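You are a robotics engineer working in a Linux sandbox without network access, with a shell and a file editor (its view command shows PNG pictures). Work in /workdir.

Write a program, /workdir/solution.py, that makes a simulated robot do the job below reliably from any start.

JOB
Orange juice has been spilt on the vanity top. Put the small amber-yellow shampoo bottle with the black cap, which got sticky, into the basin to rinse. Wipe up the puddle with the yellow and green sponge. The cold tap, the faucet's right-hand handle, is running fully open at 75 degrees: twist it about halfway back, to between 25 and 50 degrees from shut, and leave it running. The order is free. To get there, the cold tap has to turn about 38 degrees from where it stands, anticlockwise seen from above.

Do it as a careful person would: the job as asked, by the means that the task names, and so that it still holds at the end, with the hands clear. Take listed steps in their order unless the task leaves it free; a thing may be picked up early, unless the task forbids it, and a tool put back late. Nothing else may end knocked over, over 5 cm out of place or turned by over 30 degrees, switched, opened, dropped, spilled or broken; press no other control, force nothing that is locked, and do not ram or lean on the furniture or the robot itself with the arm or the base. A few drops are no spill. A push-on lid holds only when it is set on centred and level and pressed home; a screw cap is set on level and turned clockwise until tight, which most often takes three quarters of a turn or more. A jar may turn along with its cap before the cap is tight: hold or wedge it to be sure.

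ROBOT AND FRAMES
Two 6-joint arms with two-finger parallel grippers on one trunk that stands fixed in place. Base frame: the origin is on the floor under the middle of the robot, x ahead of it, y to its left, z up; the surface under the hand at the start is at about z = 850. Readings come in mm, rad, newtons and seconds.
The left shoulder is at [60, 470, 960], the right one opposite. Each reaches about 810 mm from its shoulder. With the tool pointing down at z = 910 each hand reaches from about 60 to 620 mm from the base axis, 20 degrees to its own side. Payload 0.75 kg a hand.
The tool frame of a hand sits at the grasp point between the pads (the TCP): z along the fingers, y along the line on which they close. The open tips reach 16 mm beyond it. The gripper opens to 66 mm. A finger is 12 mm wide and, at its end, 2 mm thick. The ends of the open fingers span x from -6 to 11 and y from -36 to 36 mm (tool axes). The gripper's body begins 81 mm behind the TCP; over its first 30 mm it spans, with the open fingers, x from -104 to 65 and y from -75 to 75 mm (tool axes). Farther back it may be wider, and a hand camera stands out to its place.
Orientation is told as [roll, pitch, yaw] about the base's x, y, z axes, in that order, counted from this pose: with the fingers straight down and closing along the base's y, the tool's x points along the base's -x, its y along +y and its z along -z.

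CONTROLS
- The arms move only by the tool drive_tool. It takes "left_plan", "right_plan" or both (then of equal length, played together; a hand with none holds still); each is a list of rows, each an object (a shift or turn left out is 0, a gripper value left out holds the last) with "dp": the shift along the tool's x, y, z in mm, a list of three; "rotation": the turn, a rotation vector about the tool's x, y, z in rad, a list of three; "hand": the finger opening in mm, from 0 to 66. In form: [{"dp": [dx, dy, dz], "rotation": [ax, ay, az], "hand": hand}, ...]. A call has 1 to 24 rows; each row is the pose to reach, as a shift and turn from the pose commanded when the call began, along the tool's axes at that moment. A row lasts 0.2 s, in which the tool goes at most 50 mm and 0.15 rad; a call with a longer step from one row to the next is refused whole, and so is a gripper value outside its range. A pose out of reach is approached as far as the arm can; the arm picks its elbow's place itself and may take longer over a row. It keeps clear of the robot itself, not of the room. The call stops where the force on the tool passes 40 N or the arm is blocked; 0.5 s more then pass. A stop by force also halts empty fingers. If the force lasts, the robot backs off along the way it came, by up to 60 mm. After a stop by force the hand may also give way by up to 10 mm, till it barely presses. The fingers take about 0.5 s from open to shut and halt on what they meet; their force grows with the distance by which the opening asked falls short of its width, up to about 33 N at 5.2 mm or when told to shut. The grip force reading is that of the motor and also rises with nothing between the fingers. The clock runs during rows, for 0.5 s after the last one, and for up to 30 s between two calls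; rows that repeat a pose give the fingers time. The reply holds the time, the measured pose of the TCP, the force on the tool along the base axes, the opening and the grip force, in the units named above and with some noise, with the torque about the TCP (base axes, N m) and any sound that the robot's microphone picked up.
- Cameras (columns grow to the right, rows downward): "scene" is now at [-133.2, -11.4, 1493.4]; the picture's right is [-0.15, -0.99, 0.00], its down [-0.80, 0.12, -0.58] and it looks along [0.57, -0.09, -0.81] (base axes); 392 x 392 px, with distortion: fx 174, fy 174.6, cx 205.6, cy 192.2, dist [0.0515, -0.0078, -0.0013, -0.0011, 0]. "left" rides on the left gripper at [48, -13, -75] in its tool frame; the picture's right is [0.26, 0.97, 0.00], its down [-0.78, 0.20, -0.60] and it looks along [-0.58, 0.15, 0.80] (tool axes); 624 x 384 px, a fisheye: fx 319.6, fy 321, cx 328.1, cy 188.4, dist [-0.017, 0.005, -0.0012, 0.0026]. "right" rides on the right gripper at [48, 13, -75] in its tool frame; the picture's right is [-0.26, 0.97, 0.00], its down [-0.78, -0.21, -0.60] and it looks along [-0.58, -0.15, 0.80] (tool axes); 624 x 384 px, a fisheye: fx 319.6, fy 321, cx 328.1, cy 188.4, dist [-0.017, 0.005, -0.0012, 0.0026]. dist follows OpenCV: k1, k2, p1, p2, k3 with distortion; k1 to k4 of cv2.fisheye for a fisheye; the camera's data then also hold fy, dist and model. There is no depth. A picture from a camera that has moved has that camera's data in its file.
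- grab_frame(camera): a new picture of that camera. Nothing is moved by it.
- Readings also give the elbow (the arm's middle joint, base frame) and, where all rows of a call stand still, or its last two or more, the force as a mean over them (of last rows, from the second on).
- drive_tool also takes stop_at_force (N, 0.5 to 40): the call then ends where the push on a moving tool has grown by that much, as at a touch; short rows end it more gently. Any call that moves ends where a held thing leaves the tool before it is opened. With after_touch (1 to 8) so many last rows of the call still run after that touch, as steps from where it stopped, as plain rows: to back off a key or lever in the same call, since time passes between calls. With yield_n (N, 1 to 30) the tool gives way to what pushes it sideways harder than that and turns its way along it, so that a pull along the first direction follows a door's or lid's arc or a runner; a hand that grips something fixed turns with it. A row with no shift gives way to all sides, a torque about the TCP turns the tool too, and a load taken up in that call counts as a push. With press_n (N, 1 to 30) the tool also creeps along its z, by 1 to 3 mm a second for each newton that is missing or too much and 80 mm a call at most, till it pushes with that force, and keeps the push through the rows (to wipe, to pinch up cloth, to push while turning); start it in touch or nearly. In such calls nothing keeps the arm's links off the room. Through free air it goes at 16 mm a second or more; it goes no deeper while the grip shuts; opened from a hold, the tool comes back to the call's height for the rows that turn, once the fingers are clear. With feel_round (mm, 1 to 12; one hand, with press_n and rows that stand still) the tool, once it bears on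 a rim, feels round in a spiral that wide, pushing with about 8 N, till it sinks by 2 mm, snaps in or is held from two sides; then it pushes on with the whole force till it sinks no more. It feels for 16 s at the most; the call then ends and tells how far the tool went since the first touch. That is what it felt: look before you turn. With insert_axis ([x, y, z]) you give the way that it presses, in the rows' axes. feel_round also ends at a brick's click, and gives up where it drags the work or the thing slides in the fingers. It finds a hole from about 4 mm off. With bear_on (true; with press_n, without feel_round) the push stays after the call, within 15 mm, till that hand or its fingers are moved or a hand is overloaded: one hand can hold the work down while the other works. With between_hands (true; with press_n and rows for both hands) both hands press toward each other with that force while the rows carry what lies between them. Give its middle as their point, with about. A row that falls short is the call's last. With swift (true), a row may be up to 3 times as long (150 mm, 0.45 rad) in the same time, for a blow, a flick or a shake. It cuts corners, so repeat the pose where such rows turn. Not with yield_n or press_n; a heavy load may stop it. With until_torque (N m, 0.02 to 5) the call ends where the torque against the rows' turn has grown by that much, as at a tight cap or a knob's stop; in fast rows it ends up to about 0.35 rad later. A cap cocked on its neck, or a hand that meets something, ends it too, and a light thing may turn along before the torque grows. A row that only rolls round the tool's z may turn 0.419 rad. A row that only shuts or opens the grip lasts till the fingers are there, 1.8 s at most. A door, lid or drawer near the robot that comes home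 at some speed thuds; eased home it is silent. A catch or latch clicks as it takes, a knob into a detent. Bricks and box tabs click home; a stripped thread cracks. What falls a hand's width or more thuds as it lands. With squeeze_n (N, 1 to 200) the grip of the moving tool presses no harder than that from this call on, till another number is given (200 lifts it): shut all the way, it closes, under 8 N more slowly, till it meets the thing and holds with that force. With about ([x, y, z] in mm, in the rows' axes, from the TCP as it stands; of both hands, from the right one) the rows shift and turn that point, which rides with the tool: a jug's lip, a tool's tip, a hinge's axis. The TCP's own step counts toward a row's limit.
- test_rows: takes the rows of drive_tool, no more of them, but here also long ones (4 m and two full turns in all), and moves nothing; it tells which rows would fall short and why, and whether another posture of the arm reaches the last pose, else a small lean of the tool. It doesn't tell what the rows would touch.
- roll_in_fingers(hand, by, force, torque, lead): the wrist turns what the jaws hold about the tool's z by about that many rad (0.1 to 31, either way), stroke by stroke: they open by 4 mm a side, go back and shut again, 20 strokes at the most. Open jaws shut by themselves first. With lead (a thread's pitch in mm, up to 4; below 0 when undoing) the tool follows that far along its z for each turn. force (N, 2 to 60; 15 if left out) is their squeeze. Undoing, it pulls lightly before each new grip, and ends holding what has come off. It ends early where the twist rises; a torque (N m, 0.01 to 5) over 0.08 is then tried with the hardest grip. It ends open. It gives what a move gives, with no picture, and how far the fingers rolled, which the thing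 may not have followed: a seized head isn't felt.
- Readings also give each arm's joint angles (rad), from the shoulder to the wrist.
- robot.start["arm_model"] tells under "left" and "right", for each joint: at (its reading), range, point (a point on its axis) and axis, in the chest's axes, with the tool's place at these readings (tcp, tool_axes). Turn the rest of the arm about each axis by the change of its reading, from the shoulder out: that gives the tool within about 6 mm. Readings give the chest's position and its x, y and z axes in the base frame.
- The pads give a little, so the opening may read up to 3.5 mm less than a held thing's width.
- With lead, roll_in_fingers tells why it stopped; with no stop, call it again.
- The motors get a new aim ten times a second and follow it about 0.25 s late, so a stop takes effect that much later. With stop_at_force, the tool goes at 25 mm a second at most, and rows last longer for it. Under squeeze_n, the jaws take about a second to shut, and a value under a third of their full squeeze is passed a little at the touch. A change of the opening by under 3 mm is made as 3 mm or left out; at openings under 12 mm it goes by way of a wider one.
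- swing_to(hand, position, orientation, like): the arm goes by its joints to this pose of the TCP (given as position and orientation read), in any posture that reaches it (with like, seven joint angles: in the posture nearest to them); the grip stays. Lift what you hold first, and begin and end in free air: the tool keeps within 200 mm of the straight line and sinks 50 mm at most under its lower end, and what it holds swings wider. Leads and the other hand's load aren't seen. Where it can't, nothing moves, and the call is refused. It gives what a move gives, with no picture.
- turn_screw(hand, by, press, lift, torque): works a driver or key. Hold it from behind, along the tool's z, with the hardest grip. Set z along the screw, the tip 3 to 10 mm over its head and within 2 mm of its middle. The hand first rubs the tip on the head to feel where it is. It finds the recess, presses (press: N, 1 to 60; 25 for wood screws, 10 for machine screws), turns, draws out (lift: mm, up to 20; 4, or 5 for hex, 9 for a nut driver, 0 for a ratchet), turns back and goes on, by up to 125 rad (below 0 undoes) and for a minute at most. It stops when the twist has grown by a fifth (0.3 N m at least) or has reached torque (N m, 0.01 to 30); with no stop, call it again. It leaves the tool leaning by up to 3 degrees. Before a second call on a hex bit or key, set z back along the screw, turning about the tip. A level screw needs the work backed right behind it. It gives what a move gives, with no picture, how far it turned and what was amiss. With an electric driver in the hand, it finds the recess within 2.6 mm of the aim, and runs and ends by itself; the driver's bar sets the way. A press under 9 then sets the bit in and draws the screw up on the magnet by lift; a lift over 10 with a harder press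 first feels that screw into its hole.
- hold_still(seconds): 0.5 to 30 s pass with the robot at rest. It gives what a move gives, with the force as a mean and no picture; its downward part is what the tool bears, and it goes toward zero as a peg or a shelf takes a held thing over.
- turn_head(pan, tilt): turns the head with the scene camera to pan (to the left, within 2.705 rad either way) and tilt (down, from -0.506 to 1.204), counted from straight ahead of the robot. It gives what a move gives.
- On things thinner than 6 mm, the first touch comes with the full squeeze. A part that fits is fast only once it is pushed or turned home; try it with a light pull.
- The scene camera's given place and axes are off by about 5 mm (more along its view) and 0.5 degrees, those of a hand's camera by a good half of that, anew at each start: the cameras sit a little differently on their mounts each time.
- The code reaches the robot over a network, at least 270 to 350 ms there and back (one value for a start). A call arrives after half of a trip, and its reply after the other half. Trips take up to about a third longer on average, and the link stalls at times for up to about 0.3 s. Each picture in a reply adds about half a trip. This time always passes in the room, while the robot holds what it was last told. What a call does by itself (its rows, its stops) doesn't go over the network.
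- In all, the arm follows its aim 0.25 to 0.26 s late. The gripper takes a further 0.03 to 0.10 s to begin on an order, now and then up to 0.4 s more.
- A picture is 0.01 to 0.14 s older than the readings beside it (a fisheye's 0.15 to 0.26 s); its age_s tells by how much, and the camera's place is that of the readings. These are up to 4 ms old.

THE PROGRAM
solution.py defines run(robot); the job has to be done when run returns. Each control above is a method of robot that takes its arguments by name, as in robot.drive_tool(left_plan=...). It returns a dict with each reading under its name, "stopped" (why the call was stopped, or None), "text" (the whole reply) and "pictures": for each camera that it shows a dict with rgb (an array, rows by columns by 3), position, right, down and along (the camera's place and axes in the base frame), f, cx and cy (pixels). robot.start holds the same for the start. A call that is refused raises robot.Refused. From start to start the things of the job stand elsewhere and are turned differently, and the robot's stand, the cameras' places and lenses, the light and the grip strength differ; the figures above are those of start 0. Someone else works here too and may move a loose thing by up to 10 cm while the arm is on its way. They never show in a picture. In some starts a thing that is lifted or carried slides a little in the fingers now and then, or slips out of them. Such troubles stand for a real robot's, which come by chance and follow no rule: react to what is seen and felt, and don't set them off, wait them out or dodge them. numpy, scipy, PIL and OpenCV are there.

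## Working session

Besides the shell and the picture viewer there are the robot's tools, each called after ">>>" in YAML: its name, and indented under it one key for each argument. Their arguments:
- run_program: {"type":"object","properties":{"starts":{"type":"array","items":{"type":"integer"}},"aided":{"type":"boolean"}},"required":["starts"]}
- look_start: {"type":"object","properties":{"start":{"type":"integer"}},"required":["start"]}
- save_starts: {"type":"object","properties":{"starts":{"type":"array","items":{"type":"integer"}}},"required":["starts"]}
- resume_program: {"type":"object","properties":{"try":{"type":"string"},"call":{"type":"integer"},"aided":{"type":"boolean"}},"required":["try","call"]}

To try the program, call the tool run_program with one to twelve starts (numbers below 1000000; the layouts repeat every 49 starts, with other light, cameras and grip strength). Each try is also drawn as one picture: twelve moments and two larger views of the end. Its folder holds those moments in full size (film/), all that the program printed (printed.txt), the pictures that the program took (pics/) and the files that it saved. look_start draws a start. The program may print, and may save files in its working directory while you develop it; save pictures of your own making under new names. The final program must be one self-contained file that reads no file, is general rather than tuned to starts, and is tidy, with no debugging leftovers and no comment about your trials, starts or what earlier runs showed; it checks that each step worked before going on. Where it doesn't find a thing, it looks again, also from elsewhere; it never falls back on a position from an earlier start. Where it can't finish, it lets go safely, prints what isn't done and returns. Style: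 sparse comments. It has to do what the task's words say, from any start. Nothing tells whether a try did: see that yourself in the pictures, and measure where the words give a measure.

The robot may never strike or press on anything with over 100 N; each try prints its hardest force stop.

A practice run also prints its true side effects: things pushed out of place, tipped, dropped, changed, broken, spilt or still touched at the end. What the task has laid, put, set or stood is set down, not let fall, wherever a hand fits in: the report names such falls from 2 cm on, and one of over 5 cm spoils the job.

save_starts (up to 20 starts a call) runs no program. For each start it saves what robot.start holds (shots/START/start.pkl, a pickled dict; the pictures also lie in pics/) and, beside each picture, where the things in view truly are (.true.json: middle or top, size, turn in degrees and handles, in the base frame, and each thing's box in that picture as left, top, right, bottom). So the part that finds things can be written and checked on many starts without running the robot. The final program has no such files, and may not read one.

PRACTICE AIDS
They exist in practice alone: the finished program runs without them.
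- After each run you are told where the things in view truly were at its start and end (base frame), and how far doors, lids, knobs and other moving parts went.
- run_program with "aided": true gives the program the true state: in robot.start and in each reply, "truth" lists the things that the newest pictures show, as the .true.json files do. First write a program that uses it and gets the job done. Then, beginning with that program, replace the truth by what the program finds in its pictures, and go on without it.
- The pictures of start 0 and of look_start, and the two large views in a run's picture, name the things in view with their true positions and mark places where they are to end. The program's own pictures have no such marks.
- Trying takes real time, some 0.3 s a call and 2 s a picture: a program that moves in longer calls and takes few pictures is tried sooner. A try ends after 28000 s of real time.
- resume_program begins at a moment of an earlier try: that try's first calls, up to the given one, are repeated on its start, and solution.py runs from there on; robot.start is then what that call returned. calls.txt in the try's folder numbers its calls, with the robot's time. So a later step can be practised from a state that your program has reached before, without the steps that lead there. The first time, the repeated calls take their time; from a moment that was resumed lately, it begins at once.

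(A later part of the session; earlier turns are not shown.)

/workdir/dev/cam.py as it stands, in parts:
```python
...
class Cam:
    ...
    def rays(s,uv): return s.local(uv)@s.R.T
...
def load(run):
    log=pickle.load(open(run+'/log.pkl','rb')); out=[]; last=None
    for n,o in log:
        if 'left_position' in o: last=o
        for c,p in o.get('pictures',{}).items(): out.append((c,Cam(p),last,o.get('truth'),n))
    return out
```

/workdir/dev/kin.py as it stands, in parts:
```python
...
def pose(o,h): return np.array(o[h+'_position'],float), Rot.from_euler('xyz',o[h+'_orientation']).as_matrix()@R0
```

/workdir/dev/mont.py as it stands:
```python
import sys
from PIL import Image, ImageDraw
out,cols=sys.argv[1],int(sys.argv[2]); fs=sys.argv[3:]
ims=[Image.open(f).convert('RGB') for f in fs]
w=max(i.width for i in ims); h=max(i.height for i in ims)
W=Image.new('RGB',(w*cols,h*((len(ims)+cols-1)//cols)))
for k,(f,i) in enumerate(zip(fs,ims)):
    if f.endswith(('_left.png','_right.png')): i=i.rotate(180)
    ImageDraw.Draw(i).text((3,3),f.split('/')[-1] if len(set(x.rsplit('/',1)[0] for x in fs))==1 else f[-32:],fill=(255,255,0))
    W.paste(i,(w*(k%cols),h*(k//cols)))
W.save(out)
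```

View /workdir/pics/f.png

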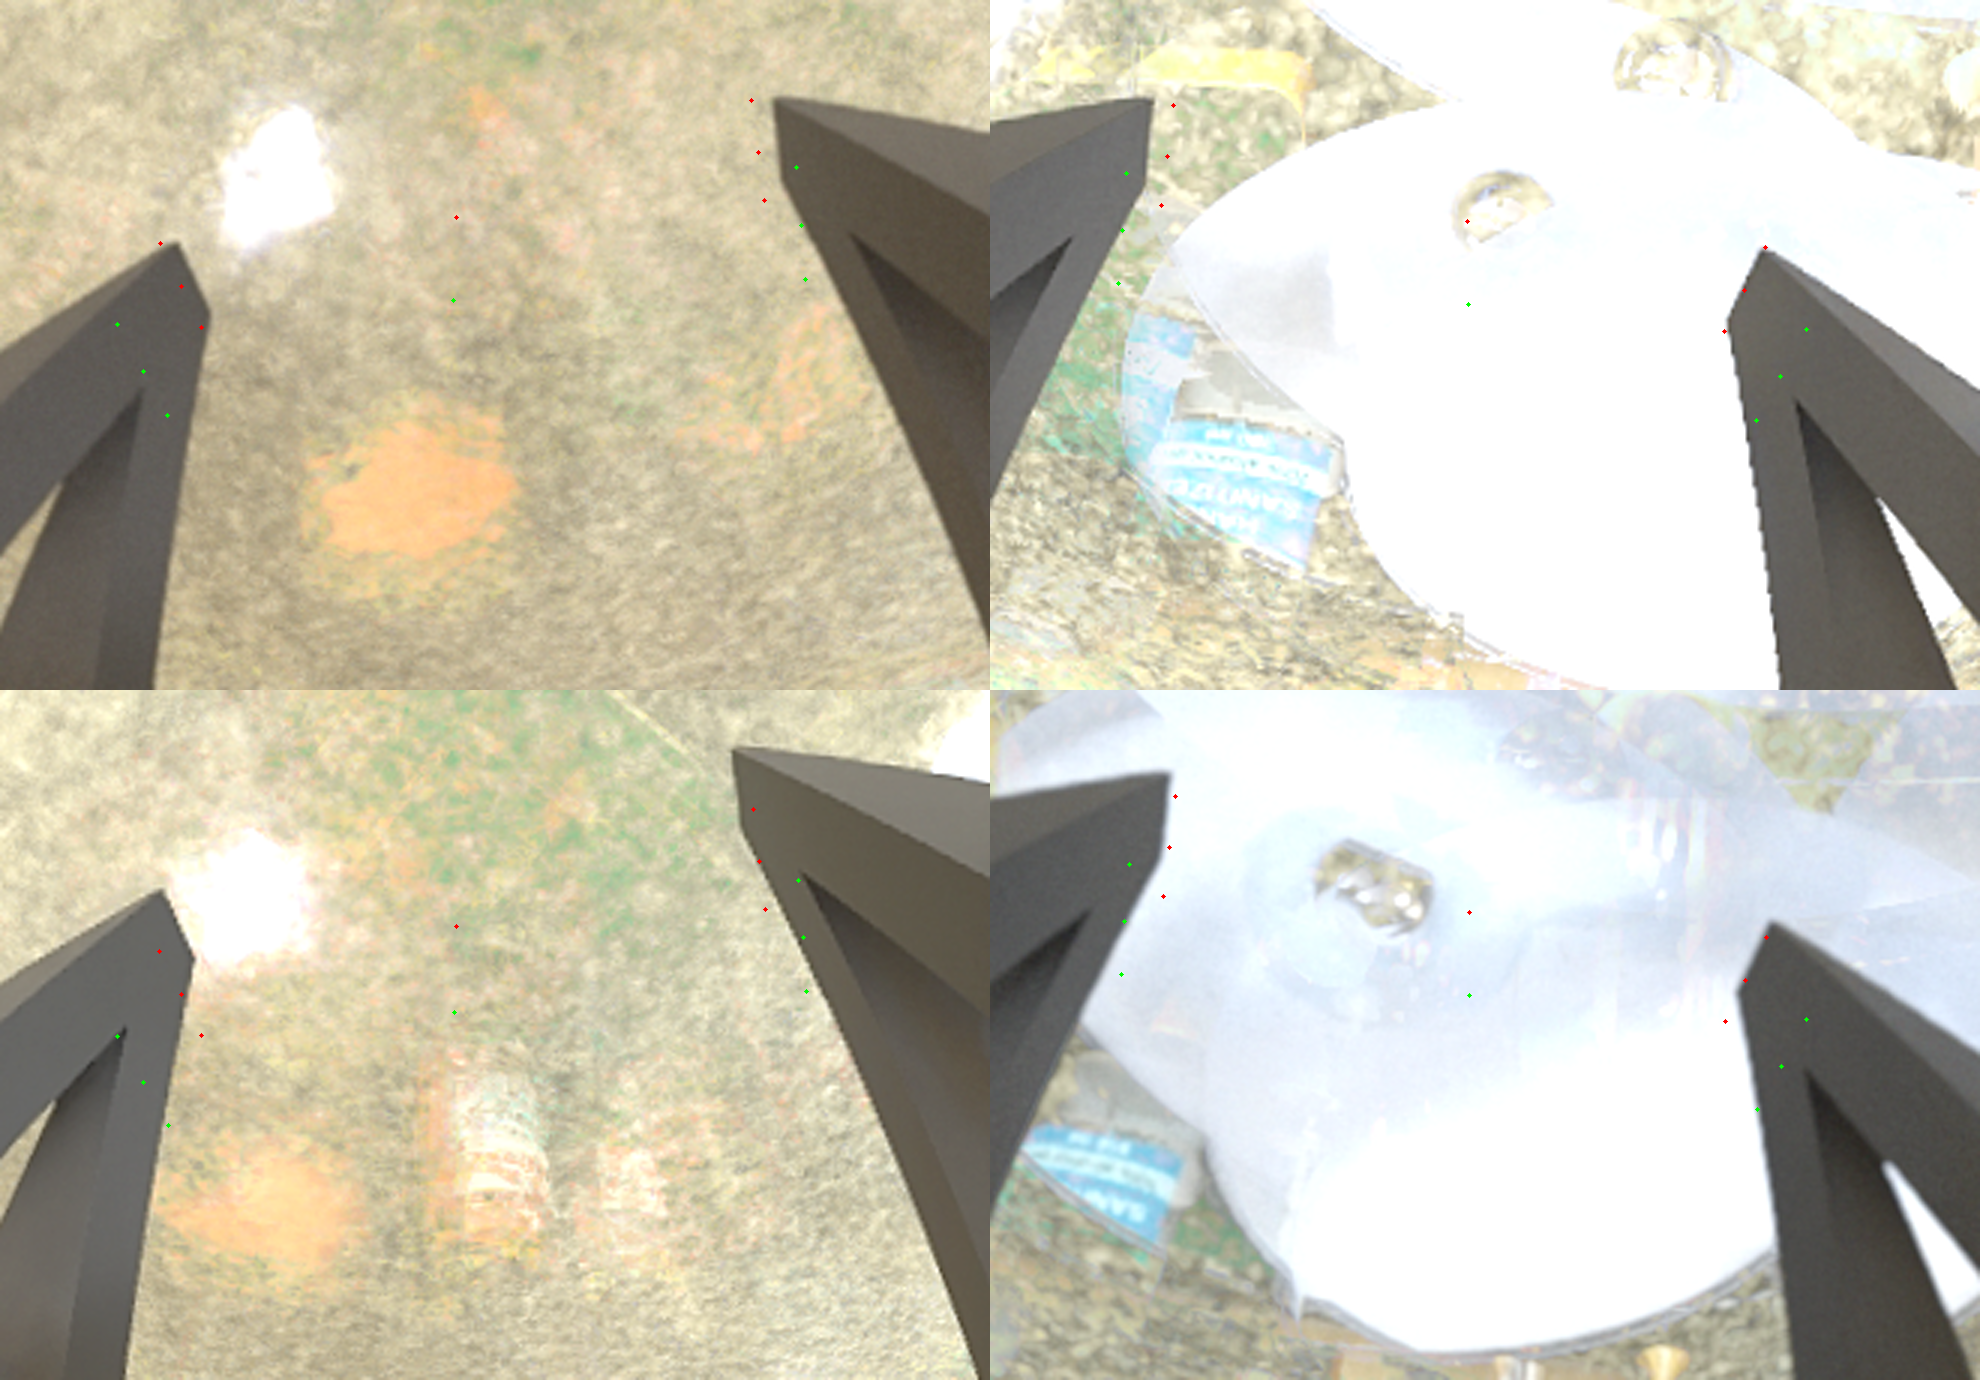

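```bash
cd /workdir; cat > dev/t8.py <<'E'
import sys; sys.path.insert(0,'dev')
from cam import *
from kin import *
np.set_printoptions(precision=1,suppress=True,linewidth=220)
# corner pixels read from the stacked pictures (3x crop), left camera of start 3 and right of start 3
def px(u,v,ox=0,oy=0): return np.array([(u-ox+.5)/3-.5+170,(v-oy+.5)/3-.5+70])
for run,h,pts in (('runs/005_start3','left',{'+':[px(1880,330,990),px(1765,247,990),px(1728,320,990),px(1755,500,990)],'-':[px(1000,118,990),px(1153,98,990),px(1146,184,990),px(1060,355,990)]}),
                  ('runs/005_start3','right',{'-':[px(50,310),px(178,241),px(210,315),px(182,500)],'+':[px(940,124),px(774,97),px(782,182),px(870,360)]})):
    l=[l for l in load(run) if l[0]==h][0]; c=l[1]; p,R=pose(l[2],h)
    o=R.T@(c.p-p)
    for s,u in pts.items():
        d=c.rays(np.array(u))@R; y=33 if s=='+' else -33
        print(h,s,(o+d*((y-o[1])/d[:,1:2])).round(1).tolist(),'onx',(o+d[0]*((8-o[0])/d[0,0])).round(1))
E
python3 dev/t8.py
```

```text
left + [[14.0, 33.0, -11.0], [5.9, 33.0, 16.2], [-4.7, 33.0, 16.6], [-10.3, 33.0, -7.7]] onx [ 8.  41.2  0.3]
left - [[24.0, -33.0, -28.8], [10.6, -33.0, 6.7], [1.0, -33.0, 7.6], [-1.5, -33.0, -17.2]] onx [  8.  -46.7   2.1]
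right - [[14.0, -33.0, -8.8], [3.7, -33.0, 20.4], [-6.6, -33.0, 19.5], [-12.6, -33.0, -6.0]] onx [  8.  -41.8   3.3]
right + [[24.6, 33.0, -32.2], [10.6, 33.0, 5.7], [1.3, 33.0, 6.4], [-1.0, 33.0, -19.2]] onx [ 8.  46.9 -0.7]
```

```bash
cd /workdir; cat > dev/core.py <<'E'
import cv2
import numpy as np
from scipy.spatial.transform import Rotation

rad, deg = np.radians, np.degrees
norm = np.linalg.norm
UP = np.array([0.0, 0.0, 1.0])
TOOL_DOWN = np.diag([-1.0, 1.0, -1.0])
TOP = 850.0


def turn(vector):
    return cv2.Rodrigues(np.asarray(vector, float))[0]


def turn_of(matrix):
    return Rotation.from_matrix(matrix).as_rotvec()


def heading(angle):
    return np.array([np.cos(angle), np.sin(angle), 0.0])


def attitude(yaw, lean=0.0, roll=0.0):
    """Tool axes: fingers down, leaning toward yaw about their closing line, rolled sideways."""
    return turn(UP * yaw) @ turn([roll, 0, 0]) @ turn([0, -lean, 0]) @ TOOL_DOWN


class Arm:
    """Kinematics and friction-compensated motion of one arm, in the frame of its readings."""

    JOINTS = [0, 1, 3, 4, 5, 6]
    STICTION = np.array([4.0, 15.0, 6.0, 3.0, 4.0, 4.0]) * 1e-3
    DROOP = np.array([0.0, -0.012, 0.0, 0.0, 0.0, 0.0])

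    def __init__(self, robot, side):
        self.robot, self.side, self.reply = robot, side, robot.start
        model = robot.start["arm_model"][side]
        chest = np.array(robot.start["chest position"], float)
        self.zero, self.limits, axes, points = (
            np.array(model[key], float)[self.JOINTS] for key in ("at", "range", "axis", "point"))
        self.axes = axes / norm(axes, axis=1, keepdims=True)
        self.points = points + chest
        self.tcp = np.array(model["tcp"]) + chest
        self.tool_axes = Rotation.from_matrix(np.array(model["tool_axes"]).T).as_matrix()
        self.shoulder = self.points[1]
        self.slack = np.zeros(6)

    @property
    def joints(self):
        return np.array(self.reply[self.side + "_joint angles"])[self.JOINTS]

    @property
    def width(self):
        return self.reply[self.side + "_gripper_width"]

    def reading(self):
        euler = Rotation.from_euler("xyz", self.reply[self.side + "_orientation"])
        return np.array(self.reply[self.side + "_position"], float), euler.as_matrix() @ TOOL_DOWN

    def forward(self, q):
        R, t, axes, points = np.eye(3), np.zeros(3), [], []
        for axis, point, angle in zip(self.axes, self.points, q - self.zero):
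            axes.append(R @ axis)
            points.append(R @ point + t)
            step = turn(axis * angle)
            R, t = R @ step, t + R @ (point - step @ point)
        p, axes = R @ self.tcp + t, np.array(axes)
        return p, R @ self.tool_axes, np.vstack([np.cross(axes, p - np.array(points)).T, 200 * axes.T])

    def inverse(self, p, R, q):
        for _ in range(40):
            at, axes, J = self.forward(q)
            error = np.r_[p - at, 200 * turn_of(R @ axes.T)]
            if norm(error) < 0.02:
                break
            step = np.linalg.solve(J.T @ J + 4 * np.eye(6), J.T @ error)
            q = q + step * min(1.0, 0.3 / np.abs(step).max())
            q[2] = max(q[2], 0.3)
        return q

    def drive(self, path, **options):
        """Follow poses; each joint's command leads by its stiction in the way that it moves."""
        q = start = self.joints
        slack = self.slack
        command = first = q + self.STICTION * slack
        p0, R0, _ = self.forward(command + self.DROOP)
        hand, rows = options.pop("hand", None), []
        for p, R in path:
            aim = self.inverse(p, R, q)
            slack = np.clip(slack + (aim - q) / (0.15 * self.STICTION + 0.001), -1, 1)
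            q, command = aim, aim + self.STICTION * slack
            p1, R1, _ = self.forward(command + self.DROOP)
            rows.append({"dp": (R0.T @ (p1 - p0)).tolist(), "rotation": turn_of(R0.T @ R1).tolist()})
            if hand is not None:
                rows[-1]["hand"] = hand
        self.reply = self.robot.drive_tool(**{self.side + "_plan": rows}, **options)
        moved = self.joints - start
        left = np.clip(self.slack + (command - first - moved) / self.STICTION, -1, 1)
        self.slack = np.where((np.abs(moved) > 0.004) & (moved * slack > 0) & (np.abs(slack) > 0.9), slack, left)
        return self.reply["stopped"]

    def line(self, p, R, step=25.0):
        p0, R0, _ = self.forward(self.joints)
        twist = turn_of(R0.T @ R)
        n = int(max(1, np.ceil(norm(p - p0) / step), np.ceil(norm(twist) / 0.1)))
        return [(p0 + (p - p0) * k / n, R0 @ turn(twist * k / n)) for k in range(1, n + 1)]

    def move(self, p, R, step=25.0, within=None, **options):
        p = np.asarray(p, float)
        path = self.line(p, R, step)
        for i in range(0, len(path), 24):
            stopped = self.drive(path[i:i + 24], **options)
            if stopped:
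                return stopped
        for _ in range(4 if within else 0):
            if norm(self.reading()[0] - p) < within:
                break
            self.drive([(p, R)])
        return None
E
cat > dev/proxy.py <<'E'

import pickle as _pickle, traceback as _tb
class _Proxy:
    def __init__(s, robot):
        s._r=robot; s.start=robot.start; s.Refused=robot.Refused; s.log=[('start',robot.start,{})]
    def __getattr__(s, name):
        f=getattr(s._r,name)
        def g(**k):
            o=f(**k); s.log.append((name,o,k)); return o
        return g
_inner=run
def run(robot):
    p=_Proxy(robot)
    try: _inner(p)
    finally: _pickle.dump(p.log,open('log.pkl','wb'))
E
sed -i 's/    for n,o in log:/    for n,o,*_ in log:/' dev/cam.py
cat > dev/x1.py <<'E'

def run(robot):
    np.set_printoptions(precision=1,suppress=True,linewidth=200)
    L,R=Arm(robot,'left'),Arm(robot,'right')
    def mv(a,p,y=0,l=0,r=0,n=1,**k):
        A=attitude(rad(y),rad(l),rad(r)); p=np.array(p,float)
        for i in range(n):
            q0=a.joints; s0=a.slack
            st=a.move(p,A,**k); qt=a.inverse(p,A,a.joints)
            print(a.side[0],p,y,l,'err',a.reading()[0]-p,'want',(qt-q0)*1e3,'qerr',(a.joints-qt)*1e3,'s0',s0,st or '')
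            if norm(a.reading()[0]-p)<1.2: break
    snap=lambda c: robot.grab_frame(camera=c)
    mv(R,[330,-250,1060],n=3);snap('right')
    mv(L,[330,220,1060],n=3);snap('left')
    for w in (44,22,0):
        robot.drive_tool(left_plan=[{'hand':w}]*4,right_plan=[{'hand':w}]*4); snap('left'); snap('right')
    robot.drive_tool(left_plan=[{'hand':66}]*4,right_plan=[{'hand':66}]*4)
    for p in ([400,-100,1000],[400,-100,980],[400,-100,1000],[380,-100,1000],[400,-100,1000],[403,-100,1000],[403,-103,1000],[403,-100,1003],[480,-150,1000],[540,-180,980],[540,-180,900],[540,-180,930],[330,-300,900],[330,-300,950]):
        mv(R,p,n=4)
    mv(R,[400,-200,1000],90,10); mv(L,[400,60,980],0); snap('right')
    mv(L,[400,60,980],-90); snap('right')
    mv(L,[400,60,980],90); snap('right')
    mv(L,[450,150,1050],0); snap('left')
    mv(L,[520,190,1080],0,10); snap('left')
    mv(L,[580,230,1050],-25,15); snap('left')
    mv(L,[630,300,1030],-60,10,10); snap('left')
    mv(L,[560,120,1040],20,15,-15); snap('left')
    mv(L,[600,180,980],10,40,0); snap('left')
    mv(L,[560,350,950],-60,50,0); snap('left')
E
cat dev/core.py dev/x1.py dev/proxy.py > solution.py
```

```text
(no output)
```

>>> run_program:
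  starts: [4]
  aided: true

```text
start 4: the program ran to its end; ended at 112 s after 80 calls; force stops 0; side effects: sponge was laid on the spill, not wiped over it; picture: runs/007_start4/film.png
truly, at the start (base frame, mm): small shampoo bottle middle [352.0, -176.0, 893.0], turned 39.0 degrees; basin top [513.0, 270.0, 682.0], turned -90.0 degrees; sponge middle [401.0, -56.0, 866.0]; cold tap middle [720.0, 210.0, 915.0], turned to 75.0 degrees (shut 0.0, open 75.0); lid middle [352.0, -176.0, 932.0], turned 39.0 degrees; drain stopper middle [513.0, 270.0, 694.0], slid to 0.0 (shut 0.0, open 10.0)
truly, at the end (base frame, mm): small shampoo bottle middle [352.0, -176.0, 893.0], turned 39.0 degrees; basin top [513.0, 270.0, 682.0], turned -90.0 degrees; sponge middle [401.0, -56.0, 866.0]; cold tap middle [720.0, 210.0, 915.0], turned to 75.0 degrees (shut 0.0, open 75.0); lid middle [352.0, -176.0, 932.0], turned 39.0 degrees; hot tap middle [745.0, 354.0, 915.0], turned to 0.0 degrees (shut 0.0, open 75.0); drain knob middle [774.0, 278.0, 930.0], slid to -0.0 (shut 0.0, open 30.0); drain stopper middle [513.0, 270.0, 694.0], slid to 0.0 (shut 0.0, open 10.0); hand sanitiser bottle middle [767.0, 61.0, 941.0], turned -98.0 degrees; sanitiser pump middle [763.0, 62.0, 1059.0], slid to -0.0 (shut 0.0, open 13.0)
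truly, parts that move: cold tap turns from 0 (shut) to 75 (open) degrees: 75 at the start, 75 to 75 on the way, 75 at the end; drain stopper slides from 0 (shut) to 10 (open) mm: 0 at the start, 0 to 0 on the way, 0 at the end; sanitiser pump slides from 0 (shut) to 13 (open) mm: -0 at the start, -0 to -0 on the way, -0 at the end; drain knob slides from 0 (shut) to 30 (open) mm: -0 at the start, -0 to -0 on the way, -0 at the end; hot tap turns from 0 (shut) to 75 (open) degrees: 0 at the start, 0 to 0 on the way, 0 at the end
-300.  900.] 0 0 err [ 0.4 -2.4  1.3] want [ -7.3  10.4   7.2   3.5  -5.2 -13.3] qerr [-6.7 -7.4  4.8 -2.5 -1.8 -0.7] s0 [ 1. -1.  1.  1. -1.  1.] 
r [ 330. -300.  900.] 0 0 err [-1.8  1.1 -2.3] want [ 6.7  7.3 -4.8  2.6  1.8  0.7] qerr [ 2.3  3.7  4.8  6.4 -3.8 -8.7] s0 [-1.  1.  1.  1. -1. -1.] 
r [ 330. -300.  900.] 0 0 err [-0.9 -0.2 -2.1] want [-2.3 -3.6 -4.8 -6.4  3.8  8.7] qerr [ 2.3  3.6  2.8 -2.6 -1.8  1.3] s0 [ 1.  1. -1.  1.  1.  1.] 
r [ 330. -300.  950.] 0 0 err [-0.6  0.1 -0.4] want [ -2.3 -81.5 -96.9   2.5 173.7  -1.2] qerr [ 3.3 -0.5  2.9 -2.5 -2.7  3.2] s0 [-1.  -0.4 -1.  -1.   1.   1. ] 
r [ 400. -200. 1000.] 90 10 err [-0.3 -0.1 -0.2] want [   40.6   258.   -494.3   149.3   139.  -1559.4] qerr [-1.6  0.   0.3  2.7  2.  -1.6] s0 [-1.  -1.  -1.   1.   1.  -0.6] 
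l [400.  60. 980.] 0 0 err [-0.8  2.4 -1.2] want [ 129.3  639.7 -708.1   -1.3   64.6  128.6] qerr [-2.3 -7.7 19.1  1.3 -4.6 -4.6] s0 [-1. -1.  1. -0.  1. -1.] 
l [400.  60. 980.] -90 0 err [ 0.3 -3.1 -1.2] want [    2.5     8.    -19.6    -2.4     4.9 -1566.1] qerr [  4.5  16.  -24.4  -2.6  10.1   5.1] s0 [ 1.  1. -1. -1.  1.  1.] 
l [400.  60. 980.] 90 0 err [-1.8 -1.8  0.7] want [  -4.6  -16.8   25.8    3.6  -11.9 3136.5] qerr [ 4.6 -0.2 -0.8 -0.6 -0.1 -3.5] s0 [ 1.   1.  -1.   0.2  1.  -1. ] 
l [ 450.  150. 1050.] 0 0 err [-1.6 -1.3  1.8] want [ -196.    -98.2   -63.1     0.6   163.5 -1758.7] qerr [  2.    5.2 -15.9   2.4  14.5  11.7] s0 [-0.5 -1.   1.   0.2 -1.   1. ] 
l [ 520.  190. 1080.] 0 10 err [-1.5  2.2  5.5] want [-106.9   99.  -265.4 -101.6   15.2 -149.7] qerr [ -4.1 -18.   14.4   7.6  -3.2 -10.3] s0 [-1.  -1.  -1.  -0.1  1.  -1. ] 
l [ 580.  230. 1050.] -25 15 err [0.4 0.5 0.8] want [-146.    13.   114.7   92.3 -235.1 -543. ] qerr [-3.  -6.  11.3  1.7 -8.9  7. ] s0 [-1.  1. -1. -1.  1. -1.] 
l [ 630.  300. 1030.] -60 10 err [ -5.3  -3.8 -18.2] want [-137.3  244.5 -320.    -8.9  173.5 -775.4] qerr [  6.3  15.5 -50.    3.9   9.5  36.4] s0 [-1.  1. -1.  1. -1. -1.] 
l [ 560.  120. 1040.] 20 15 err [-3.4 -2.9 -1.8] want [ 338.  -120.1  167.3  -74.8 -215.3 1742.8] qerr [  8.  -12.9  29.7  -3.2 -12.7  -1.8] s0 [-1.  1. -1. -1.  1. -1.] 
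l [600. 180. 980.] 10 40 err [-0.3  0.  -6.3] want [   2.6 -183.6  642.3 -508.6 -535.7   25.7] qerr [-0.6  9.6 -0.3  5.6  2.7  8.3] s0 [ 1.  1. -1. -1.  1.  1.] 
l [560. 350. 950.] -60 50 err [-0.4  2.   7.6] want [ -675.4  -266.8   623.2  1625.   -116.3 -2731.3] qerr [ -5.6 -18.2   6.8   9.   -1.7 -13.7] s0 [-0.8 -1.   1.  -1.  -1.   1. ]
```

```bash
cd /workdir; cut -c1-190 runs/007_start4/printed.txt | head -52; ls runs/007_start4/pics/*.png | xargs -n1 basename | tr '\n' ' '
```

```text
r [ 330. -250. 1060.] 0 0 err [-0.2  1.1 -0.2] want [-218.5 -313.1  316.1    2.6  -18.6 -218.3] qerr [ 2.5  4.1 -4.1  1.4  2.6  1.3] s0 [0. 0. 0. 0. 0. 0.] 
l [ 330.  220. 1060.] 0 0 err [-0.4 -1.   0.1] want [-138.2 -153.8  111.3    0.6   31.7 -139. ] qerr [ 2.2  4.8 -5.3  1.4  4.3  3. ] s0 [0. 0. 0. 0. 0. 0.] 
r [ 400. -100. 1000.] 0 0 err [-2.4 -3.2 -2. ] want [ 141.4  561.7 -605.1   -1.3   40.6  142.7] qerr [ -1.4 -10.7  24.1   1.3  -3.6  -2.7] s0 [-1.  -1.   1.   0.5  0.3 -1. ] 
r [ 400. -100. 1000.] 0 0 err [ 1.5  1.7 -0.2] want [  1.4  10.7 -24.1  -1.3   3.6   2.7] qerr [ -0.4  12.3 -17.9   1.3   8.4  -0.7] s0 [ 1.   1.  -1.  -0.9  1.   1. ] 
r [ 400. -100. 1000.] 0 0 err [ 1.3  2.8 -3.7] want [  0.4 -12.3  17.9  -1.3  -8.4   0.7] qerr [ 3.6 12.3 -7.9 -3.7 -5.6  0.3] s0 [ 1.  1. -1. -1.  1.  1.] 
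r [ 400. -100. 1000.] 0 0 err [-0.4 -0.4  0.4] want [ -3.6 -12.3   7.9   3.6   5.6  -0.3] qerr [-1.4  0.3 -0.9  4.4  3.4  7.3] s0 [ 1.  -1.   1.  -1.  -1.   0.9] 
r [ 400. -100.  980.] 0 0 err [ 0.2 -1.1  2.8] want [  1.4  -0.6  68.1  -4.3 -70.3  -7.3] qerr [-1.4 -6.4  3.9 -0.7 -1.7  7.3] s0 [-1. -1.  1.  1.  1. -1.] 
r [ 400. -100.  980.] 0 0 err [-0.9  0.8  2.2] want [ 1.4  6.4 -3.9  0.7  1.7 -7.3] qerr [ 3.6 -6.4  5.9 -0.7 -6.7  0.3] s0 [ 0.3 -1.   1.  -1.  -1.  -1. ] 
r [ 400. -100.  980.] 0 0 err [ 0.8 -1.4  1. ] want [-3.6  6.5 -6.   0.7  6.7 -0.3] qerr [-1.4  0.5 -3.  -0.7  4.3 -6.7] s0 [ 1.   1.  -1.  -0.3  1.  -1. ] 
r [ 400. -100.  980.] 0 0 err [ 1.2 -0.6  1. ] want [ 1.4 -0.6  3.   0.6 -4.3  6.7] qerr [-3.4  0.6 -3.   1.4  0.3 -2.7] s0 [-1.   1.  -1.   0.4  1.  -1. ] 
r [ 400. -100. 1000.] 0 0 err [ 0.  -0.8 -0.4] want [  3.4  -0.3 -64.   -1.4  66.6   2.7] qerr [-0.4  0.3  3.  -3.6 -0.6  9.3] s0 [ 0.8  0.8  1.   0.4 -1.   1. ] 
r [ 380. -100. 1000.] 0 0 err [ 0.7  1.  -1.6] want [ 30.5 -57.9  92.2   3.7 -37.1  20.8] qerr [ 1.5  8.9 -8.2 -2.7  4.1  0.2] s0 [ 1.   0.7 -1.   0.7  1.   1. ] 
r [ 380. -100. 1000.] 0 0 err [-0.3  0.1 -0.1] want [-1.5 -8.9  8.1  2.7 -4.1 -0.2] qerr [ 1.5 -5.1  8.9 -2.7 -7.9  0.2] s0 [ 1. -1.  1.  1. -1.  1.] 
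r [ 400. -100. 1000.] 0 0 err [ 0.5 -3.9  3.2] want [ -31.6   62.7 -104.1    2.7   45.6  -30.3] qerr [ -8.4 -15.7  15.1   6.3  -5.6  -7.7] s0 [-0.3 -1.   1.   1.  -1.   0.8] 
r [ 400. -100. 1000.] 0 0 err [-1.   0.8  0. ] want [  8.4  15.7 -15.1  -6.4   5.6   7.7] qerr [ 3.6  0.3  1.1 -0.6  1.4  2.3] s0 [-1.  1. -1.  1.  1. -1.] 
r [ 400. -100. 1000.] 0 0 err [1.  0.3 1.7] want [-3.6 -0.3 -1.   0.7 -1.4 -2.3] qerr [ -0.4   3.3 -11.   -2.7   6.4  -0.7] s0 [ 1.  1. -1. -1.  1.  1.] 
r [ 400. -100. 1000.] 0 0 err [1.1 0.2 1.7] want [ 0.4 -3.3 11.   2.7 -6.4  0.7] qerr [ -0.4   3.3 -11.   -2.7   6.4  -0.7] s0 [-1.   0.7 -1.   0.3 -1.  -0.3] 
r [ 403. -100. 1000.] 0 0 err [ 0.1  0.1 -2.8] want [-3.9  5.9 -4.5  2.7 -0.2 -3.6] qerr [-3.1  3.1  4.5  6.3 -2.8 -2.4] s0 [-0.6 -0.6  1.   1.  -1.   0.4] 
r [ 403. -100. 1000.] 0 0 err [-0.6  0.9 -1.3] want [ 3.1 -3.1 -4.5 -6.4  2.8  2.3] qerr [ 2.9  8.1 -9.5 -0.6  7.2  1.7] s0 [-1.   1.  -1.   1.  -0.3 -1. ] 
r [ 403. -100. 1000.] 0 0 err [ 0.9  0.9 -1.5] want [-2.9 -8.1  9.5  0.6 -7.2 -1.7] qerr [ 0.9  8.1 -7.5 -2.6  2.2 -0.3] s0 [ 0.9 -0.5 -1.  -1.   1.   0.1] 
r [ 403. -100. 1000.] 0 0 err [ 0.6  0.4 -4. ] want [-0.9 -8.1  7.5  2.6 -2.2  0.3] qerr [ 0.9  8.1  0.5 -2.6 -2.8 -0.3] s0 [-1.  -1.   1.   0.3 -1.  -0.9] 
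r [ 403. -103. 1000.] 0 0 err [ 0.8 -0.2 -4.9] want [ -5.  -18.   16.1   2.6  -3.9  -3.7] qerr [-0.  10.  -0.1 -0.6 -0.1 -1.3] s0 [-1.  -1.   1.   1.  -1.  -0.6] 
r [ 403. -103. 1000.] 0 0 err [ 0.3 -0.4  0.3] want [  0.  -10.    0.2   0.6   0.1   1.3] qerr [-2.  -4.   6.8  1.4 -8.1  1.7] s0 [-1. -1.  1.  1. -1. -1.] 
r [ 403. -100. 1003.] 0 0 err [-2.  -2.   3.1] want [  6.1  14.6 -34.7  -1.3  25.3   2.3] qerr [  2.9 -14.6  15.7  -3.7  -4.3   4.7] s0 [-0.5 -1.   1.   0.5 -0.9 -0.6] 
r [ 403. -100. 1003.] 0 0 err [ 0.8 -0.5  2.9] want [ -2.9  14.6 -15.7   3.7   4.3  -4.7] qerr [-1.1 -4.6 -0.3 -2.7 -1.3  1.7] s0 [ 1.   1.  -1.   0.8  1.  -0.3] 
r [ 403. -100. 1003.] 0 0 err [ 0.6 -0.3  0.8] want [ 1.1  4.6  0.3  2.6  1.3 -1.7] qerr [ -1.1   6.4 -12.3   1.4  10.7   1.7] s0 [-0.6  1.  -1.   1.   1.  -1. ] 
r [ 480. -150. 1000.] 0 0 err [-0.1 -2.   1.8] want [-171.1  113.3 -184.7   -1.4   66.7 -173.8] qerr [ -4.9 -14.3  20.7   8.4 -13.7   0.8] s0 [ 0.4  1.   1.   0.6  1.  -1. ] 
r [ 480. -150. 1000.] 0 0 err [0.3 1.5 0.8] want [  4.9  14.3 -20.7  -8.4  13.7  -0.8] qerr [ 3.1  1.7 -4.3 -2.6 -1.7  0.8] s0 [-1.  1. -1. -1.  1. -1.] 
r [ 480. -150. 1000.] 0 0 err [ 1.  -0.8 -2. ] want [-3.1 -1.8  4.4  2.6  1.7 -0.8] qerr [-2.9  6.8 -4.4  2.4  3.3 -1.2] s0 [ 1.  1. -1. -1.  1. -1.] 
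r [ 480. -150. 1000.] 0 0 err [-0.2  1.  -0.4] want [ 2.9 -6.8  4.4 -2.5 -3.3  1.2] qerr [  2.1   6.8 -11.4  -0.5   7.3   0.8] s0 [-0.9  0.   1.  -0.   1.  -0.7] 
r [ 540. -180.  980.] 0 0 err [1.6 1.5 1.7] want [-109.7  231.  -362.4    0.5  128.7 -108.3] qerr [ -0.3  43.  -89.6   1.5  45.3   2.3] s0 [ 0.4 -1.   1.  -0.8 -1.  -0.1] 
r [ 540. -180.  980.] 0 0 err [ 1.1  0.6 -8.8] want [  0.3 -43.   89.6  -1.5 -45.3  -2.3] qerr [-0.3 19.  -5.6  1.5 -1.7  0.3] s0 [-1.  1. -1. -1.  1. -1.] 
r [ 540. -180.  980.] 0 0 err [-1.4 -1.2 -0.3] want [  0.3 -19.    5.6  -1.5   1.7  -0.3] qerr [ -0.3 -13.   26.4  -0.5  -6.7  -4.7] s0 [-0.7 -1.   1.  -1.  -1.  -1. ] 
r [ 540. -180.  980.] 0 0 err [0.4 0.4 4.1] want [  0.3  13.  -26.4   0.5   6.7   4.7] qerr [ -0.3 -13.   10.4   1.5 -10.7   0.3] s0 [-0.4 -1.   1.  -0.8  1.  -1. ] 
r [ 540. -180.  900.] 0 0 err [-0.3  2.1  2.3] want [   0.3  -53.7  385.3   -1.5 -318.3   -0.4] qerr [ 2.7 -2.3 -3.3  2.5 -0.7  5.4] s0 [-0.1  1.  -1.  -1.   1.   1. ] 
r [ 540. -180.  900.] 0 0 err [-0.7  1.2 -0.1] want [-2.7  2.3  3.3 -2.5  0.7 -5.4] qerr [ 2.7 -2.3  5.7 -0.5 -5.7  5.4] s0 [-0.6  1.   1.  -1.  -1.  -0.6] 
r [ 540. -180.  900.] 0 0 err [0.2 0.1 1.4] want [-2.7  2.4 -5.7  0.5  5.7 -5.4] qerr [-0.3 -0.4 -1.3 -0.5  1.3 -4.6] s0 [-1.   1.   1.  -0.8  0.9 -1. ] 
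r [ 540. -180.  900.] 0 0 err [ 0.2 -0.2 -0.6] want [ 0.3  0.4  1.3  0.5 -1.3  4.6] qerr [-0.3  3.6 -3.3 -0.5  1.3  5.4] s0 [-0.9  1.  -1.  -0.3  1.  -1. ] 
r [ 540. -180.  930.] 0 0 err [1.3 0.  2.3] want [  0.3  -6.2 -92.    0.5  96.5  -5.4] qerr [ -2.3   6.2 -18.   -0.5   9.5  -3.6] s0 [-0.6  1.   0.2  0.2 -0.1  1. ] 
r [ 540. -180.  930.] 0 0 err [ 0.4 -0.3 -4.3] want [ 2.3 -6.2 18.   0.5 -9.5  3.6] qerr [-2.3  6.2  5.   1.5 -6.5 -3.6] s0 [ 0.2 -1.  -1.   0.6  1.  -1. ] 
r [ 540. -180.  930.] 0 0 err [-0.1 -0.4  1.1] want [ 2.3 -6.2 -4.9 -1.5  6.5  3.6] qerr [-0.3 -6.8  9.9 -0.5 -7.5 -3.6] s0 [ 1.  -1.   1.   0.5 -1.   1. ] 
r [ 330. -300.  900.] 0 0 err [1.4 2.6 5.4] want [  18.7 -802.6 1393.1    0.6 -586.2   21.7] qerr [  7.3 -10.4  -7.1  -3.6   5.2  13.3] s0 [ 1.  -1.  -1.  -0.4  1.   1. ] 
r [ 330. -300.  900.] 0 0 err [ 0.4 -2.4  1.3] want [ -7.3  10.4   7.2   3.5  -5.2 -13.3] qerr [-6.7 -7.4  4.8 -2.5 -1.8 -0.7] s0 [ 1. -1.  1.  1. -1.  1.] 
r [ 330. -300.  900.] 0 0 err [-1.8  1.1 -2.3] want [ 6.7  7.3 -4.8  2.6  1.8  0.7] qerr [ 2.3  3.7  4.8  6.4 -3.8 -8.7] s0 [-1.  1.  1.  1. -1. -1.] 
r [ 330. -300.  900.] 0 0 err [-0.9 -0.2 -2.1] want [-2.3 -3.6 -4.8 -6.4  3.8  8.7] qerr [ 2.3  3.6  2.8 -2.6 -1.8  1.3] s0 [ 1.  1. -1.  1.  1.  1.] 
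r [ 330. -300.  950.] 0 0 err [-0.6  0.1 -0.4] want [ -2.3 -81.5 -96.9   2.5 173.7  -1.2] qerr [ 3.3 -0.5  2.9 -2.5 -2.7  3.2] s0 [-1.  -0.4 -1.  -1.   1.   1. ] 
r [ 400. -200. 1000.] 90 10 err [-0.3 -0.1 -0.2] want [   40.6   258.   -494.3   149.3   139.  -1559.4] qerr [-1.6  0.   0.3  2.7  2.  -1.6] s0 [-1.  -1.  -1.   1.   1.  -0.6] 
l [400.  60. 980.] 0 0 err [-0.8  2.4 -1.2] want [ 129.3  639.7 -708.1   -1.3   64.6  128.6] qerr [-2.3 -7.7 19.1  1.3 -4.6 -4.6] s0 [-1. -1.  1. -0.  1. -1.] 
l [400.  60. 980.] -90 0 err [ 0.3 -3.1 -1.2] want [    2.5     8.    -19.6    -2.4     4.9 -1566.1] qerr [  4.5  16.  -24.4  -2.6  10.1   5.1] s0 [ 1.  1. -1. -1.  1.  1.] 
l [400.  60. 980.] 90 0 err [-1.8 -1.8  0.7] want [  -4.6  -16.8   25.8    3.6  -11.9 3136.5] qerr [ 4.6 -0.2 -0.8 -0.6 -0.1 -3.5] s0 [ 1.   1.  -1.   0.2  1.  -1. ] 
l [ 450.  150. 1050.] 0 0 err [-1.6 -1.3  1.8] want [ -196.    -98.2   -63.1     0.6   163.5 -1758.7] qerr [  2.    5.2 -15.9   2.4  14.5  11.7] s0 [-0.5 -1.   1.   0.2 -1.   1. ] 
l [ 520.  190. 1080.] 0 10 err [-1.5  2.2  5.5] want [-106.9   99.  -265.4 -101.6   15.2 -149.7] qerr [ -4.1 -18.   14.4   7.6  -3.2 -10.3] s0 [-1.  -1.  -1.  -0.1  1.  -1. ] 
000_left.png 000_right.png 000_scene.png 002_right.png 004_left.png 007_left.png 008_right.png 010_left.png 011_right.png 014_left.png 015_right.png 073_right.png 076_right.png 080_right.png 083_left.png 085_left.png 087_left.png 090_left.png 092_left.png 095_left.png 097_left.png 
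```

```bash
cd /workdir; P=runs/007_start4/pics; python3 dev/mont.py pics/m.png 3 $P/073_right.png $P/076_right.png $P/080_right.png $P/007_left.png $P/010_left.png $P/014_left.png $P/083_left.png $P/085_left.png $P/087_left.png $P/090_left.png $P/092_left.png $P/095_left.png $P/097_left.png; ls runs/007_start4/film
```

```text
00_0s.png
01_12s.png
02_18s.png
03_29s.png
04_40s.png
05_46s.png
06_58s.png
07_64s.png
08_80s.png
09_93s.png
10_101s.png
11_112s.png
```

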